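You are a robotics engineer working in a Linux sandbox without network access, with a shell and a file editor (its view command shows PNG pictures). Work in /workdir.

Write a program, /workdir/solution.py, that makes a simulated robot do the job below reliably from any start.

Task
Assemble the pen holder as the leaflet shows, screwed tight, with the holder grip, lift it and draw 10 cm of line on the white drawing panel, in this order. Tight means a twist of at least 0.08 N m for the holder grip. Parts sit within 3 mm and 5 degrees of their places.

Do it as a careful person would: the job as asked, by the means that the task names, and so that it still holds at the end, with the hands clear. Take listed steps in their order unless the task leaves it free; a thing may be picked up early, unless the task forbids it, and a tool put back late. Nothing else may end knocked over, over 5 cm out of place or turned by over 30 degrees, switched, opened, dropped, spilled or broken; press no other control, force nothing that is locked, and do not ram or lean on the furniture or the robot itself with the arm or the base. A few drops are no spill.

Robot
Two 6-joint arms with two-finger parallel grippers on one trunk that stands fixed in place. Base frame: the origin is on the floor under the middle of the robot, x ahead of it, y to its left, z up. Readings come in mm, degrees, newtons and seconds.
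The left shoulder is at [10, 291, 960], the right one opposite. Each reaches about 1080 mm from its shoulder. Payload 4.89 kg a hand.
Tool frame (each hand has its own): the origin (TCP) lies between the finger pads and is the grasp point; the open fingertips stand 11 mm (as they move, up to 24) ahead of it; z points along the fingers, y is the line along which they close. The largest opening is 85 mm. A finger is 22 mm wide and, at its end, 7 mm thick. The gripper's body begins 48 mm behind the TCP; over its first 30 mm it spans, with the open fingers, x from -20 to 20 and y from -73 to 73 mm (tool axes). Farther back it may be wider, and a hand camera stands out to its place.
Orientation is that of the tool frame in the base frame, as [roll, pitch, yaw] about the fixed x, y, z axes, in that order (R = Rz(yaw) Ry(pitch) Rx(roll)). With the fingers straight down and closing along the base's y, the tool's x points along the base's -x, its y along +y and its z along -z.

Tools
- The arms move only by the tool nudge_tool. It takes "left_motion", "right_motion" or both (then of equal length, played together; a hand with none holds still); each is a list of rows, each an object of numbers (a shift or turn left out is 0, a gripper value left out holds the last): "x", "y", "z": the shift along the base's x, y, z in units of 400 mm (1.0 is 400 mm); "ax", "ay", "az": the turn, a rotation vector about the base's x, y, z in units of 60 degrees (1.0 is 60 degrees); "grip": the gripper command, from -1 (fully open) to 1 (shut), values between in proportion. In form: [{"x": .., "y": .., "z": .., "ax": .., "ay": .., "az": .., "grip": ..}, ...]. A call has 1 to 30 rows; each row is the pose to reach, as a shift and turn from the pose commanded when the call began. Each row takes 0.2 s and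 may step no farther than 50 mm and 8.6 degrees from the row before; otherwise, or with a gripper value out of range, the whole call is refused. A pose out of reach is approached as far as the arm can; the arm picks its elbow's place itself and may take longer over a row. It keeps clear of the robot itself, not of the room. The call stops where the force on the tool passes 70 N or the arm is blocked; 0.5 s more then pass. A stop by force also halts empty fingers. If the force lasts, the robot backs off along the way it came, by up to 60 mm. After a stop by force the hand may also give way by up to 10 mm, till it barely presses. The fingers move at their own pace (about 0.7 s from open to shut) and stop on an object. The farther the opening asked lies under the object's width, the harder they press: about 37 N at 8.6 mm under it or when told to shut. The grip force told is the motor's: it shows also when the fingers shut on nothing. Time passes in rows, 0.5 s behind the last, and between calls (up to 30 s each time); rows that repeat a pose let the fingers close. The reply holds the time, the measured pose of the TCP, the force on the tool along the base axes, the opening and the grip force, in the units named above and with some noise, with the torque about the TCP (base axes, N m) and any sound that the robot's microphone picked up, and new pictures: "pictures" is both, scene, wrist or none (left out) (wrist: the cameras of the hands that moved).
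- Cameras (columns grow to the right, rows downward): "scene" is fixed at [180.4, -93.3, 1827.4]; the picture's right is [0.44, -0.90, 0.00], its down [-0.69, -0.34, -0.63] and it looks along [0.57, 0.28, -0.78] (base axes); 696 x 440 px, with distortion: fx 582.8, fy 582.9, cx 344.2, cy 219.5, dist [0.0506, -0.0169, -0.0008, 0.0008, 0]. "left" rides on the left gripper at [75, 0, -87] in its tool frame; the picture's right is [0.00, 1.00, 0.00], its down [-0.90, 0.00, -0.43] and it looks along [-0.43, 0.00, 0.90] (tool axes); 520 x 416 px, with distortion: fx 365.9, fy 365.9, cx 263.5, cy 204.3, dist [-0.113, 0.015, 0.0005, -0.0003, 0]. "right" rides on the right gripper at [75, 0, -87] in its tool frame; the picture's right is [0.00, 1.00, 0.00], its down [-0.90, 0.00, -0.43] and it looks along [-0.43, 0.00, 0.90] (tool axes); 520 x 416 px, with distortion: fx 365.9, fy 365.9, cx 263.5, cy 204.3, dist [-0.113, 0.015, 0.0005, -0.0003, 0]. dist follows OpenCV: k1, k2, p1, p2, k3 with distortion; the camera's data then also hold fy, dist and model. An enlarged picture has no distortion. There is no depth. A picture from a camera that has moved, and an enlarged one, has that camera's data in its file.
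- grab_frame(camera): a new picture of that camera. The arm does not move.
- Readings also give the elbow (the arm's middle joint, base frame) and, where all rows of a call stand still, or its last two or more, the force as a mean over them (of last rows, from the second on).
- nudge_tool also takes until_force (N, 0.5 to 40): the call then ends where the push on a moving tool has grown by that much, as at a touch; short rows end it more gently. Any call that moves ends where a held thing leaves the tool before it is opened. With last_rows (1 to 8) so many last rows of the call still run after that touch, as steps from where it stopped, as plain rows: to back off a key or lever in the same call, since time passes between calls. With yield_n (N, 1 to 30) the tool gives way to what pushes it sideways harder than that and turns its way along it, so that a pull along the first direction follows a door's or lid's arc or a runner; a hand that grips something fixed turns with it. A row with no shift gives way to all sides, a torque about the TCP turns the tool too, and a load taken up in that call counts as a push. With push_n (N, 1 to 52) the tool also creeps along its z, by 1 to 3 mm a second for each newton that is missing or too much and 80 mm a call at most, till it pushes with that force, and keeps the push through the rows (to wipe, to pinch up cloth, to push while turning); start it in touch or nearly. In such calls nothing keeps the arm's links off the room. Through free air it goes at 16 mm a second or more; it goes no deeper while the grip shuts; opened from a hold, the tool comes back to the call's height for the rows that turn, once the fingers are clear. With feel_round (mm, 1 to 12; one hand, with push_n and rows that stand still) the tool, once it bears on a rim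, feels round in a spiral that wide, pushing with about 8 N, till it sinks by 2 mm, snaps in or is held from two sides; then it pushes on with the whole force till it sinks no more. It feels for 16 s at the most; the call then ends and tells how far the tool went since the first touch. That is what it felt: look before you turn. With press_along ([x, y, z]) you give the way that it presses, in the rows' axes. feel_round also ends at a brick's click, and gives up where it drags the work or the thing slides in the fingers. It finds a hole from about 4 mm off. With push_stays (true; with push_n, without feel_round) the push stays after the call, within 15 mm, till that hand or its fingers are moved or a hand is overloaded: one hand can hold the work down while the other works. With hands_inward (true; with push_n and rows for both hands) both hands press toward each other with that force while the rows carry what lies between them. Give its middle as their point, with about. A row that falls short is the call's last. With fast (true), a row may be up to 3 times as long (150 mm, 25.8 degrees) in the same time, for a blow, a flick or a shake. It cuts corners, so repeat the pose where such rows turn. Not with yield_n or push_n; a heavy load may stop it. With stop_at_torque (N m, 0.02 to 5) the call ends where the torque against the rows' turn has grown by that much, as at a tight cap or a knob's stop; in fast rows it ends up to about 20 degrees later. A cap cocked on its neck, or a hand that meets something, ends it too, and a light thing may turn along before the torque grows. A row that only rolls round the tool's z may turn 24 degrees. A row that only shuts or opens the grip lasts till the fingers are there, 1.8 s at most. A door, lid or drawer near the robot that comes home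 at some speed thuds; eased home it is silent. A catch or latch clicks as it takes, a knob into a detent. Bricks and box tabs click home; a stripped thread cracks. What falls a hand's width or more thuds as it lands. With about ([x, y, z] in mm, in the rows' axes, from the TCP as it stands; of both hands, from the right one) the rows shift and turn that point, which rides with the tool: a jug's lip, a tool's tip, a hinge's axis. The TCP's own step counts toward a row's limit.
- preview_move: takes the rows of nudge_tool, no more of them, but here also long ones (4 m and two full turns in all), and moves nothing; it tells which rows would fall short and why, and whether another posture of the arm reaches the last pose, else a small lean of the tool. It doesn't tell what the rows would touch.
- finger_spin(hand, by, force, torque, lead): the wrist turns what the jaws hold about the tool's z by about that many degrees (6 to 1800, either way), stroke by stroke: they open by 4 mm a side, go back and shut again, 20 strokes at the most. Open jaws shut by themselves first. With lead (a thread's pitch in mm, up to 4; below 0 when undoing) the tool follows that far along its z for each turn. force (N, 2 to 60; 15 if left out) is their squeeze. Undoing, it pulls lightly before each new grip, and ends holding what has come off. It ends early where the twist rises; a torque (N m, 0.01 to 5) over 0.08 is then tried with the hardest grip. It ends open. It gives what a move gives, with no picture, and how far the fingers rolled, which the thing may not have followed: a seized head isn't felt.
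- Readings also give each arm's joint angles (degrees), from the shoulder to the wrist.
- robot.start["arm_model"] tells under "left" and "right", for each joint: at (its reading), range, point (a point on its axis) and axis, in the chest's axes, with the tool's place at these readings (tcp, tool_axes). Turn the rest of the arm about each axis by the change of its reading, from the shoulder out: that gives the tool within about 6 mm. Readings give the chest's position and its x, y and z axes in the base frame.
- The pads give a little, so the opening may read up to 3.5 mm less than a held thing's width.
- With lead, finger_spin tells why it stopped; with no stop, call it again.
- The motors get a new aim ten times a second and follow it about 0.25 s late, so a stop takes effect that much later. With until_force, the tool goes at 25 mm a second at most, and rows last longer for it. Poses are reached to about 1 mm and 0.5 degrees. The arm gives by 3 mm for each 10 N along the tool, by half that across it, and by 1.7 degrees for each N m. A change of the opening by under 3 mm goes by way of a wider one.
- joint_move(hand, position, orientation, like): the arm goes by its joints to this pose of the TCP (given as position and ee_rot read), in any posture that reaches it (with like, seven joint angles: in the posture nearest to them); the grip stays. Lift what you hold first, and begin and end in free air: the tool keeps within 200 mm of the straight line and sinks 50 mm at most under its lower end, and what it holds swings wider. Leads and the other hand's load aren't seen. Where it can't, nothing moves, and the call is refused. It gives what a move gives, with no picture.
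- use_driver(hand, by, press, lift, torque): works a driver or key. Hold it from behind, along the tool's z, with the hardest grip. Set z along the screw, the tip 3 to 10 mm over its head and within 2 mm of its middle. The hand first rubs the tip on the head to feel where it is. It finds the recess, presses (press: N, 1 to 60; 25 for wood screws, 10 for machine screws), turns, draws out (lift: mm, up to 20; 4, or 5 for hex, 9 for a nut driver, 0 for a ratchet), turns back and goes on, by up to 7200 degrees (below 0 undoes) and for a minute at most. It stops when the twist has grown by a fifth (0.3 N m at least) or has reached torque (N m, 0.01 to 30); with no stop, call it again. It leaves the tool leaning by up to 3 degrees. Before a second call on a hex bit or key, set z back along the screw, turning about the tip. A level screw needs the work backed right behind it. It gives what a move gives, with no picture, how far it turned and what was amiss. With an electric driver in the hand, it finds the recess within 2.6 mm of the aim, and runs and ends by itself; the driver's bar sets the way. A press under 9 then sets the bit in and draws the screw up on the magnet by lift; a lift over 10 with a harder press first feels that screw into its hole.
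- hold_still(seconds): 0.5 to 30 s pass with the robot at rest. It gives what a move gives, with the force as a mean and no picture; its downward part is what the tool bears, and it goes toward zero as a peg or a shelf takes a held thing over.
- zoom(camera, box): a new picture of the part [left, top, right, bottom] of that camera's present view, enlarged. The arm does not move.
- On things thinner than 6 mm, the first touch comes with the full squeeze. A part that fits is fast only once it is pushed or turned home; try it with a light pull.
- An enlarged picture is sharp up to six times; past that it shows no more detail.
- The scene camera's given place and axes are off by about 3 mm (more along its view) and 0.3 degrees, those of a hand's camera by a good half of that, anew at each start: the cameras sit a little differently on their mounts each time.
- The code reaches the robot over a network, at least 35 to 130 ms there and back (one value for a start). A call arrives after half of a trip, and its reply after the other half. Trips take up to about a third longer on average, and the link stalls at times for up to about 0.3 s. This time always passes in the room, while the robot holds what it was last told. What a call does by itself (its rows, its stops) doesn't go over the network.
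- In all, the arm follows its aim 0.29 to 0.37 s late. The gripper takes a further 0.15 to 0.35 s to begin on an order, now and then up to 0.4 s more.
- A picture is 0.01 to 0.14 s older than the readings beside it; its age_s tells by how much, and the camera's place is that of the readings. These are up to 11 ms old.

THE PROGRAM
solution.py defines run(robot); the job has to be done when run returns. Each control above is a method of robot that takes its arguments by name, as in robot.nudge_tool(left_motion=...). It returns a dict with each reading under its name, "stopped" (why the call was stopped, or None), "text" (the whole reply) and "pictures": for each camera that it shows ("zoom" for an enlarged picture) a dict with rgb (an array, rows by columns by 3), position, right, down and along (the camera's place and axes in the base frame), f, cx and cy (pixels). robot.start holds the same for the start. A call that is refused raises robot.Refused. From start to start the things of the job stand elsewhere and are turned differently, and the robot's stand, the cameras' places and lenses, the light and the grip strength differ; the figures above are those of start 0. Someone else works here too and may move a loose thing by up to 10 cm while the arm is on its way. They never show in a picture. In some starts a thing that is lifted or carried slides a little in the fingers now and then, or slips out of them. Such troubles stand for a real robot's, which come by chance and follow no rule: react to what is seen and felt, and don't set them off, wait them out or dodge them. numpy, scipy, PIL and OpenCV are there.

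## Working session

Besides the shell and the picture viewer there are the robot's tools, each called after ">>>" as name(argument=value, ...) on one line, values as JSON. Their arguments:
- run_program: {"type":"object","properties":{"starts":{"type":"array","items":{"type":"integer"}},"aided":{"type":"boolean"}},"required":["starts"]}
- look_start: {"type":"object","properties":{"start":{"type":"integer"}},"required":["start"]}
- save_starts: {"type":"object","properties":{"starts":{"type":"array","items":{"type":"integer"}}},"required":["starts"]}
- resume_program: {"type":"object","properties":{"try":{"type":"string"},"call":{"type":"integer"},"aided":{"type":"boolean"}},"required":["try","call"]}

Start 0 reads:
time: 0.0
left_position: [352.8, 161.5, 1292.3]
left_ee_rot: [180.0, 0.0, -180.0]
left_wrist_force: [0.1, 0.7, 0.3]
left_wrist_torque: [0.01, 0.01, 0.01]
left_grip_width: 85.3
left_gripper_force: 0.1
left_joint angles: [21.4, -12.4, 0.0, 78.4, 66.0, 90.0, 21.4]
left_elbow: [-27.0, 448.4, 1375.6]
right_position: [368.0, -123.5, 1250.0]
right_ee_rot: [-180.0, 0.0, -180.0]
right_wrist_force: [-0.4, -1.2, -0.3]
right_wrist_torque: [0.0, 0.01, -0.01]
right_grip_width: 85.5
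right_gripper_force: 0.1
right_joint angles: [25.7, -9.4, 0.0, 82.7, 73.3, 90.0, 25.7]
right_elbow: [-8.4, -442.6, 1380.8]
chest position: [-0.1, -0.1, 959.9]
chest axes: [[1.0, 0.0, 0.0], [0.0, 1.0, 0.0], [0.0, 0.0, 1.0]]
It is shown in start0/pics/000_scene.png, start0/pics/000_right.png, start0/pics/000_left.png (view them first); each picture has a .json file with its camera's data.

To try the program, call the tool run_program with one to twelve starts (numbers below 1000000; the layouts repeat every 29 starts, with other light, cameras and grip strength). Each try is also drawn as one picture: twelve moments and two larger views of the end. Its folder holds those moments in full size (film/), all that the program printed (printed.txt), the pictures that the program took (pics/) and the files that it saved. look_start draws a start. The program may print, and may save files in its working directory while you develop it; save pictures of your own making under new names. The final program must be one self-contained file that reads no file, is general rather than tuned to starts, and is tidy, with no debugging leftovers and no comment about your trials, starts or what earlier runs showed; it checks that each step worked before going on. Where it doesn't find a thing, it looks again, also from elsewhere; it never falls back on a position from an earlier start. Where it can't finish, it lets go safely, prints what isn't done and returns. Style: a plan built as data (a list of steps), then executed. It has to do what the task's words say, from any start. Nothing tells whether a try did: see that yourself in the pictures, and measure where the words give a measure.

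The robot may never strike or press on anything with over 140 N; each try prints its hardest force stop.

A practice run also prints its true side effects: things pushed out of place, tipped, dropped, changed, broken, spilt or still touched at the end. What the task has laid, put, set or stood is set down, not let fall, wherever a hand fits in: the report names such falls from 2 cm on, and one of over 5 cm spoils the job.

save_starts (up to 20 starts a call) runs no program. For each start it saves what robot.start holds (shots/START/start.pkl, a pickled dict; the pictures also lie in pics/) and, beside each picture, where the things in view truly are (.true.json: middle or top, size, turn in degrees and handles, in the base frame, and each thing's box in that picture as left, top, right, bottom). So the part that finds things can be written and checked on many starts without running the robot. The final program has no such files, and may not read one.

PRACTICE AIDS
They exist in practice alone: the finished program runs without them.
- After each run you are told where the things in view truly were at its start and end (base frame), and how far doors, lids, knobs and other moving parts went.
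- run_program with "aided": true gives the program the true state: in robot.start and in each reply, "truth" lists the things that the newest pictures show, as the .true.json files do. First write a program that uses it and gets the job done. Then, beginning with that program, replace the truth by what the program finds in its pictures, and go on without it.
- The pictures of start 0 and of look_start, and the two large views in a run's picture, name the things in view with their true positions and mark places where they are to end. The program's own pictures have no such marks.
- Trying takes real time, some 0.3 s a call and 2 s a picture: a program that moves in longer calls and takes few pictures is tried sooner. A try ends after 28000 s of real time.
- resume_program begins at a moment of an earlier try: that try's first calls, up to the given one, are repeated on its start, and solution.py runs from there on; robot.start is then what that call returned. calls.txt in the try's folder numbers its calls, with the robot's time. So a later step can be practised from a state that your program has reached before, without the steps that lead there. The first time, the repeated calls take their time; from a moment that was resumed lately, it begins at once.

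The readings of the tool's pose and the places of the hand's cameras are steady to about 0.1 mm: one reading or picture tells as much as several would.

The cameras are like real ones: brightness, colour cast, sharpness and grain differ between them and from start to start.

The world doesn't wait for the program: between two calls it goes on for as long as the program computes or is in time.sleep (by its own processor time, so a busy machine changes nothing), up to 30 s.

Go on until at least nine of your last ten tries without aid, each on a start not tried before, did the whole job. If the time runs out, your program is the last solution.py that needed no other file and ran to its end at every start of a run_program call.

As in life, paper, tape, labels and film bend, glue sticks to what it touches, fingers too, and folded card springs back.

```bash
cd /workdir; ls -laR . | head -50; cat start0/pics/*.json
```

```text
.:
total 16
drwxr-xr-x  4 agent agent 4096 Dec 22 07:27 .
drwxr-xr-x 22 root  root  4096 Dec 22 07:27 ..
drwxr-xr-x  2 agent agent 4096 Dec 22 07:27 pics
drwxr-xr-x  3 agent agent 4096 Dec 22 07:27 start0

./pics:
total 8
drwxr-xr-x 2 agent agent 4096 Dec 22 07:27 .
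drwxr-xr-x 4 agent agent 4096 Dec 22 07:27 ..

./start0:
total 12
drwxr-xr-x 3 agent agent 4096 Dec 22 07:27 .
drwxr-xr-x 4 agent agent 4096 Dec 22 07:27 ..
drwxr-xr-x 2 agent agent 4096 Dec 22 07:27 pics

./start0/pics:
total 928
drwxr-xr-x 2 agent agent   4096 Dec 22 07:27 .
drwxr-xr-x 3 agent agent   4096 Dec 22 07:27 ..
-rw-r--r-- 1 agent agent    267 Jan  1  1970 000_left.json
-rw-r--r-- 1 agent agent 240323 Jan  1  1970 000_left.png
-rw-r--r-- 1 agent agent    268 Jan  1  1970 000_right.json
-rw-r--r-- 1 agent agent 239214 Jan  1  1970 000_right.png
-rw-r--r-- 1 agent agent    273 Jan  1  1970 000_scene.json
-rw-r--r-- 1 agent agent 446262 Jan  1  1970 000_scene.png
{"position": [277.7, 161.9, 1379.4], "right": [0.0007, 1.0, 0.0004], "down": [0.9023, -0.0008, 0.4311], "along": [0.4311, 0.0, -0.9023], "f": 365.9, "cx": 263.5, "cy": 204.3, "fy": 365.9, "dist": [-0.113, 0.015, 0.0005, -0.0003, 0], "model": "radial", "age_s": 0.026}{"position": [291.8, -123.5, 1337.8], "right": [0.0009, 1.0, 0.0005], "down": [0.9024, -0.001, 0.431], "along": [0.431, 0.0001, -0.9024], "f": 365.9, "cx": 263.5, "cy": 204.3, "fy": 365.9, "dist": [-0.113, 0.015, 0.0005, -0.0003, 0], "model": "radial", "age_s": 0.042}{"position": [180.4, -93.3, 1827.4], "right": [0.4435, -0.8963, 0.0], "down": [-0.6946, -0.3437, -0.632], "along": [0.5665, 0.2803, -0.775], "f": 582.8, "cx": 344.2, "cy": 219.5, "fy": 582.9, "dist": [0.0506, -0.0169, -0.0008, 0.0008, 0], "model": "radial", "age_s": 0.035}
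```

View /workdir/start0/pics/000_scene.png

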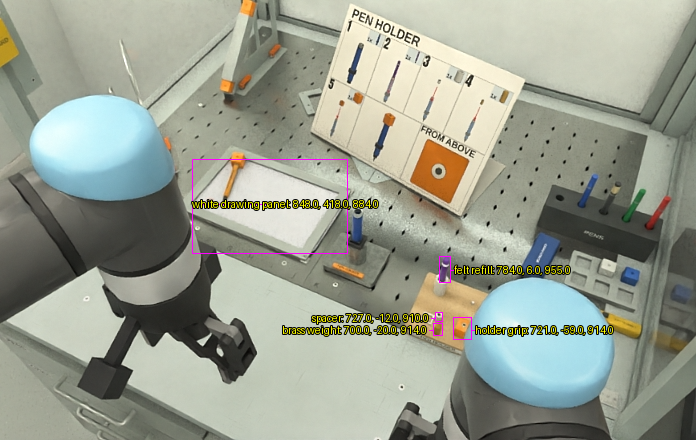

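View /workdir/start0/pics/000_right.png

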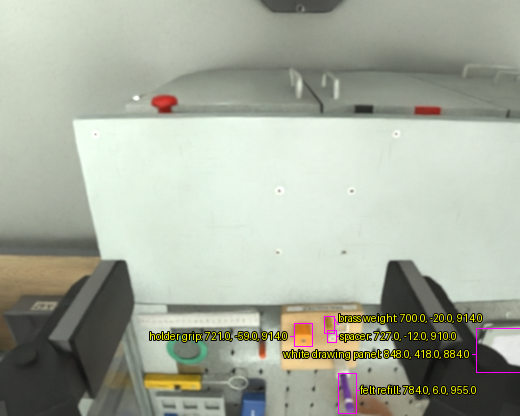

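View /workdir/start0/pics/000_left.png

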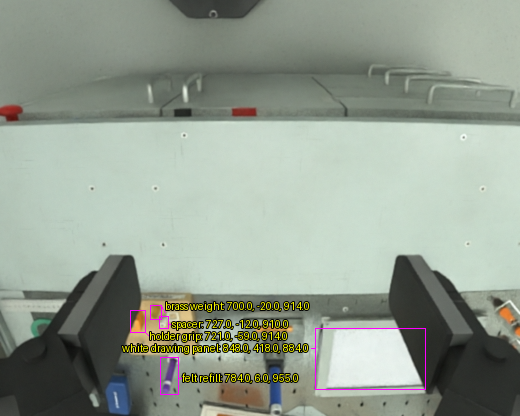

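>>> save_starts(starts=[0,1,2,3,4,5,6,7,8,9,10,11,12,13,14,15,16,17,18,19])

```text
shots/0: start.pkl, pics/000_scene.true.json, pics/000_right.true.json, pics/000_left.true.json
shots/1: start.pkl, pics/000_scene.true.json, pics/000_right.true.json, pics/000_left.true.json
shots/2: start.pkl, pics/000_scene.true.json, pics/000_right.true.json, pics/000_left.true.json
shots/3: start.pkl, pics/000_scene.true.json, pics/000_right.true.json, pics/000_left.true.json
shots/4: start.pkl, pics/000_scene.true.json, pics/000_right.true.json, pics/000_left.true.json
shots/5: start.pkl, pics/000_scene.true.json, pics/000_right.true.json, pics/000_left.true.json
shots/6: start.pkl, pics/000_scene.true.json, pics/000_right.true.json, pics/000_left.true.json
shots/7: start.pkl, pics/000_scene.true.json, pics/000_right.true.json, pics/000_left.true.json
shots/8: start.pkl, pics/000_scene.true.json, pics/000_right.true.json, pics/000_left.true.json
shots/9: start.pkl, pics/000_scene.true.json, pics/000_right.true.json, pics/000_left.true.json
shots/10: start.pkl, pics/000_scene.true.json, pics/000_right.true.json, pics/000_left.true.json
shots/11: start.pkl, pics/000_scene.true.json, pics/000_right.true.json, pics/000_left.true.json
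shots/12: start.pkl, pics/000_scene.true.json, pics/000_right.true.json, pics/000_left.true.json
shots/13: start.pkl, pics/000_scene.true.json, pics/000_right.true.json, pics/000_left.true.json
shots/14: start.pkl, pics/000_scene.true.json, pics/000_right.true.json, pics/000_left.true.json
shots/15: start.pkl, pics/000_scene.true.json, pics/000_right.true.json, pics/000_left.true.json
shots/16: start.pkl, pics/000_scene.true.json, pics/000_right.true.json, pics/000_left.true.json
shots/17: start.pkl, pics/000_scene.true.json, pics/000_right.true.json, pics/000_left.true.json
shots/18: start.pkl, pics/000_scene.true.json, pics/000_right.true.json, pics/000_left.true.json
shots/19: start.pkl, pics/000_scene.true.json, pics/000_right.true.json, pics/000_left.true.json
```

```bash
cd /workdir; ls -R . | head -60; cat shots/0/pics/*scene*true.json; nproc; free -g; python3 -c "import cv2, scipy, numpy, sys; print(cv2.__version__, scipy.__version__, numpy.__version__, sys.version)"; pip list 2>/dev/null
```

```text
.:
pics
shots
start0

./pics:

./shots:
0
1
10
11
12
13
14
15
16
17
18
19
2
3
4
5
6
7
8
9

./shots/0:
pics
start.pkl

./shots/0/pics:
000_left.json
000_left.png
000_left.true.json
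000_right.json
000_right.png
000_right.true.json
000_scene.json
000_scene.png
000_scene.true.json

./shots/1:
pics
start.pkl

./shots/1/pics:
000_left.json
000_left.png
000_left.true.json
000_right.json
000_right.png
000_right.true.json
000_scene.json
000_scene.png
000_scene.true.json

./shots/10:
{"time_s": 0.0, "things": [{"name": "felt refill", "centre": [784.0, 6.0, 955.0], "size": [12.0, 12.0, 100.0], "yaw": -89.0, "tilt": 0, "foot_top_z": [905.0, 1005.0], "box": [439, 256, 450, 282]}, {"name": "spacer", "centre": [727.0, -12.0, 910.0], "size": [12.0, 12.0, 16.0], "yaw": 21.0, "tilt": 0, "foot_top_z": [902.0, 918.0], "box": [435, 312, 442, 321]}, {"name": "brass weight", "centre": [700.0, -20.0, 914.0], "size": [12.0, 12.0, 24.0], "yaw": -95.0, "tilt": 0, "foot_top_z": [902.0, 926.0], "box": [433, 323, 442, 335]}, {"name": "holder grip", "centre": [721.0, -59.0, 914.0], "size": [25.0, 25.0, 25.0], "yaw": -89.0, "tilt": 0, "foot_top_z": [902.0, 927.0], "box": [453, 317, 471, 339]}, {"name": "white drawing panel", "centre": [848.0, 418.0, 884.0], "size": [303.0, 181.0, 2.0], "yaw": -90.0, "tilt": 0, "foot_top_z": [883.0, 885.0], "box": [192, 159, 347, 253]}]}2
               total        used        free      shared  buff/cache   available
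Mem:               3           0           3           0           0           3
Swap:              0           0           0
4.12.0 1.16.1 2.3.5 3.13.15 (main, Aug  5 2026, 12:25:43) [GCC 15.3.0]
```

>>> save_starts(starts=[20,21,22,23,24,25,26,27,28,29,30,31,32,33,34,35,36,37,38,39])

```text
shots/20: start.pkl, pics/000_scene.true.json, pics/000_right.true.json, pics/000_left.true.json
shots/21: start.pkl, pics/000_scene.true.json, pics/000_right.true.json, pics/000_left.true.json
shots/22: start.pkl, pics/000_scene.true.json, pics/000_right.true.json, pics/000_left.true.json
shots/23: start.pkl, pics/000_scene.true.json, pics/000_right.true.json, pics/000_left.true.json
shots/24: start.pkl, pics/000_scene.true.json, pics/000_right.true.json, pics/000_left.true.json
shots/25: start.pkl, pics/000_scene.true.json, pics/000_right.true.json, pics/000_left.true.json
shots/26: start.pkl, pics/000_scene.true.json, pics/000_right.true.json, pics/000_left.true.json
shots/27: start.pkl, pics/000_scene.true.json, pics/000_right.true.json, pics/000_left.true.json
shots/28: start.pkl, pics/000_scene.true.json, pics/000_right.true.json, pics/000_left.true.json
shots/29: start.pkl, pics/000_scene.true.json, pics/000_right.true.json, pics/000_left.true.json
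shots/30: start.pkl, pics/000_scene.true.json, pics/000_right.true.json, pics/000_left.true.json
shots/31: start.pkl, pics/000_scene.true.json, pics/000_right.true.json, pics/000_left.true.json
shots/32: start.pkl, pics/000_scene.true.json, pics/000_right.true.json, pics/000_left.true.json
shots/33: start.pkl, pics/000_scene.true.json, pics/000_right.true.json, pics/000_left.true.json
shots/34: start.pkl, pics/000_scene.true.json, pics/000_right.true.json, pics/000_left.true.json
shots/35: start.pkl, pics/000_scene.true.json, pics/000_right.true.json, pics/000_left.true.json
shots/36: start.pkl, pics/000_scene.true.json, pics/000_right.true.json, pics/000_left.true.json
shots/37: start.pkl, pics/000_scene.true.json, pics/000_right.true.json, pics/000_left.true.json
shots/38: start.pkl, pics/000_scene.true.json, pics/000_right.true.json, pics/000_left.true.json
shots/39: start.pkl, pics/000_scene.true.json, pics/000_right.true.json, pics/000_left.true.json
```

```bash
cd /workdir; python3 -c "
import pickle, pprint
s=pickle.load(open('shots/0/start.pkl','rb'))
for k,v in s.items():
    if k=='pictures':
        for c,p in v.items():
            print(c,{a:(b if a!='rgb' else b.shape) for a,b in p.items()})
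    else: print(k, v)
"
python3 -c "
import json
for i in range(30):
    t=json.load(open(f'shots/{i}/pics/000_scene.true.json')) if __import__('os').path.exists(f'shots/{i}') else None
    if t:
        print(i)
        for th in t['things']: print('   ',th['name'],th['centre'],th['size'],th['yaw'],th['tilt'])
"
```

```text
stopped None
text time: 0.0
left_position: [352.8, 161.5, 1292.3]
left_ee_rot: [180.0, 0.0, -180.0]
left_wrist_force: [0.1, 0.7, 0.3]
left_wrist_torque: [0.01, 0.01, 0.01]
left_grip_width: 85.3
left_gripper_force: 0.1
left_joint angles: [21.4, -12.4, 0.0, 78.4, 66.0, 90.0, 21.4]
left_elbow: [-27.0, 448.4, 1375.6]
right_position: [368.0, -123.5, 1250.0]
right_ee_rot: [-180.0, 0.0, -180.0]
right_wrist_force: [-0.4, -1.2, -0.3]
right_wrist_torque: [0.0, 0.01, -0.01]
right_grip_width: 85.5
right_gripper_force: 0.1
right_joint angles: [25.7, -9.4, 0.0, 82.7, 73.3, 90.0, 25.7]
right_elbow: [-8.4, -442.6, 1380.8]
chest position: [-0.1, -0.1, 959.9]
chest axes: [[1.0, 0.0, 0.0], [0.0, 1.0, 0.0], [0.0, 0.0, 1.0]]
time 0.0
left_position [352.8, 161.5, 1292.3]
left_ee_rot [180.0, 0.0, -180.0]
left_wrist_force [0.1, 0.7, 0.3]
left_wrist_torque [0.01, 0.01, 0.01]
left_grip_width 85.3
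left_gripper_force 0.1
left_joint angles [21.4, -12.4, 0.0, 78.4, 66.0, 90.0, 21.4]
left_elbow [-27.0, 448.4, 1375.6]
right_position [368.0, -123.5, 1250.0]
right_ee_rot [-180.0, 0.0, -180.0]
right_wrist_force [-0.4, -1.2, -0.3]
right_wrist_torque [0.0, 0.01, -0.01]
right_grip_width 85.5
right_gripper_force 0.1
right_joint angles [25.7, -9.4, 0.0, 82.7, 73.3, 90.0, 25.7]
right_elbow [-8.4, -442.6, 1380.8]
chest position [-0.1, -0.1, 959.9]
chest axes [[1.0, 0.0, 0.0], [0.0, 1.0, 0.0], [0.0, 0.0, 1.0]]
scene {'position': array([ 180.4,  -93.3, 1827.4]), 'right': array([ 0.4435, -0.8963,  0.    ]), 'down': array([-0.6946, -0.3437, -0.632 ]), 'along': array([ 0.5665,  0.2803, -0.775 ]), 'f': 582.8, 'cx': 344.2, 'cy': 219.5, 'fy': 582.9, 'dist': array([ 0.0506, -0.0169, -0.0008,  0.0008,  0.    ]), 'model': 'radial', 'age_s': 0.035, 'rgb': (440, 696, 3)}
right {'position': array([ 291.8, -123.5, 1337.8]), 'right': array([9.e-04, 1.e+00, 5.e-04]), 'down': array([ 0.9024, -0.001 ,  0.431 ]), 'along': array([ 4.310e-01,  1.000e-04, -9.024e-01]), 'f': 365.9, 'cx': 263.5, 'cy': 204.3, 'fy': 365.9, 'dist': array([-0.113 ,  0.015 ,  0.0005, -0.0003,  0.    ]), 'model': 'radial', 'age_s': 0.042, 'rgb': (416, 520, 3)}
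left {'position': array([ 277.7,  161.9, 1379.4]), 'right': array([7.e-04, 1.e+00, 4.e-04]), 'down': array([ 9.023e-01, -8.000e-04,  4.311e-01]), 'along': array([ 0.4311,  0.    , -0.9023]), 'f': 365.9, 'cx': 263.5, 'cy': 204.3, 'fy': 365.9, 'dist': array([-0.113 ,  0.015 ,  0.0005, -0.0003,  0.    ]), 'model': 'radial', 'age_s': 0.026, 'rgb': (416, 520, 3)}
arm_model {'left': {'at': [21.37, -12.4, 0.0, 78.41, 66.01, 90.0, 21.37], 'range': [[-170.0, 170.0], [-95.0, 112.0], [0.0, 0.0], [2.0, 164.0], [-66.0, 273.0], [-170.0, 170.0], [-175.0, 175.0]], 'point': [[60.0, 420.0, 0.0], [9.7, 291.5, 0.0], [9.7, 291.5, 0.0], [-27.5, 446.7, 415.1], [306.0, 316.3, 574.5], [259.7, 198.0, 574.5], [352.8, 161.5, 474.5]], 'axis': [[0.0, 0.0, -1.0], [0.3643, 0.9313, 0.0], [0.0, 0.0, 0.0], [0.3643, 0.9313, 0.0], [-0.3643, -0.9313, 0.0], [0.9313, -0.3643, 0.0], [0.0, 0.0, 1.0]], 'slides': [False, False, False, False, False, False, False], 'tcp': [352.8, 161.5, 332.4], 'tool_axes': [[-1.0, 0.0, 0.0], [0.0, 1.0, 0.0], [0.0, 0.0, -1.0]]}, 'right': {'at': [25.67, -9.39, 0.0, 82.66, 73.27, 90.0, 25.67], 'range': [[-170.0, 170.0], [-95.0, 112.0], [0.0, 0.0], [2.0, 164.0], [-66.0, 273.0], [-170.0, 170.0], [-175.0, 175.0]], 'point': [[60.0, -420.0, 0.0], [0.2, -295.6, 0.0], [0.2, -295.6, 0.0], [-5.5, -443.7, 419.3], [332.8, -281.1, 532.2], [277.8, -166.6, 532.2], [367.9, -123.3, 432.2]], 'axis': [[0.0, 0.0, 1.0], [-0.4332, 0.9013, 0.0], [0.0, 0.0, 0.0], [-0.4332, 0.9013, 0.0], [0.4332, -0.9013, 0.0], [-0.9013, -0.4332, 0.0], [0.0, 0.0001, -1.0]], 'slides': [False, False, False, False, False, False, False], 'tcp': [367.9, -123.3, 290.1], 'tool_axes': [[-1.0, 0.0, 0.0], [0.0, 1.0, 0.0001], [0.0, 0.0001, -1.0]]}}
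0
    felt refill [784.0, 6.0, 955.0] [12.0, 12.0, 100.0] -89.0 0
    spacer [727.0, -12.0, 910.0] [12.0, 12.0, 16.0] 21.0 0
    brass weight [700.0, -20.0, 914.0] [12.0, 12.0, 24.0] -95.0 0
    holder grip [721.0, -59.0, 914.0] [25.0, 25.0, 25.0] -89.0 0
    white drawing panel [848.0, 418.0, 884.0] [303.0, 181.0, 2.0] -90.0 0
1
    felt refill [868.0, -164.0, 955.0] [12.0, 12.0, 100.0] -90.0 0
    spacer [868.0, -228.0, 910.0] [12.0, 12.0, 16.0] -90.0 0
    brass weight [787.0, -146.0, 914.0] [12.0, 12.0, 24.0] 144.0 0
    holder grip [804.0, -228.0, 914.0] [25.0, 25.0, 25.0] -90.0 0
    white drawing panel [848.0, 217.0, 884.0] [303.0, 181.0, 2.0] -90.0 0
    ruler [722.0, -428.0, 882.0] [200.0, 28.0, 4.0] -88.0 0
    pen cap [780.0, -323.0, 893.0] [13.0, 12.0, 27.0] -70.0 0
2
    felt refill [745.0, -142.0, 955.0] [12.0, 12.0, 100.0] -100.0 0
    spacer [734.0, -205.0, 910.0] [12.0, 12.0, 16.0] -100.0 0
    brass weight [666.0, -159.0, 914.0] [12.0, 12.0, 24.0] 173.0 0
    holder grip [671.0, -194.0, 914.0] [25.0, 25.0, 25.0] -100.0 0
    white drawing panel [798.0, 268.0, 884.0] [303.0, 181.0, 2.0] -90.0 0
    ruler [672.0, -378.0, 882.0] [200.0, 28.0, 4.0] -88.0 0
    pen cap [730.0, -273.0, 893.0] [13.0, 12.0, 27.0] -70.0 0
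3
    felt refill [874.0, -100.0, 955.0] [12.0, 12.0, 100.0] -128.0 0
    spacer [834.0, -150.0, 910.0] [12.0, 12.0, 16.0] -128.0 0
    brass weight [819.0, -23.0, 914.0] [12.0, 12.0, 24.0] 0.0 0
    holder grip [758.0, -108.0, 914.0] [25.0, 25.0, 25.0] -103.0 0
    white drawing panel [898.0, 318.0, 884.0] [303.0, 181.0, 2.0] -90.0 0
4
    felt refill [807.0, -165.0, 955.0] [12.0, 12.0, 100.0] -113.0 0
    spacer [782.0, -224.0, 910.0] [12.0, 12.0, 16.0] -113.0 0
    brass weight [751.0, -170.0, 914.0] [12.0, 12.0, 24.0] 169.0 0
    holder grip [723.0, -200.0, 914.0] [25.0, 25.0, 25.0] -113.0 0
    white drawing panel [798.0, 218.0, 884.0] [303.0, 181.0, 2.0] -90.0 0
    ruler [672.0, -428.0, 882.0] [200.0, 28.0, 4.0] -88.0 0
    circle stencil [742.0, -455.0, 881.0] [72.0, 72.0, 2.0] -78.0 0
    pen cap [730.0, -323.0, 893.0] [13.0, 12.0, 27.0] -70.0 0Traceback (most recent call last):
  File "<string>", line 7, in <module>
    for th in t['things']: print('   ',th['name'],th['centre'],th['size'],th['yaw'],th['tilt'])
                                                               ~~^^^^^^^^
KeyError: 'size'
```

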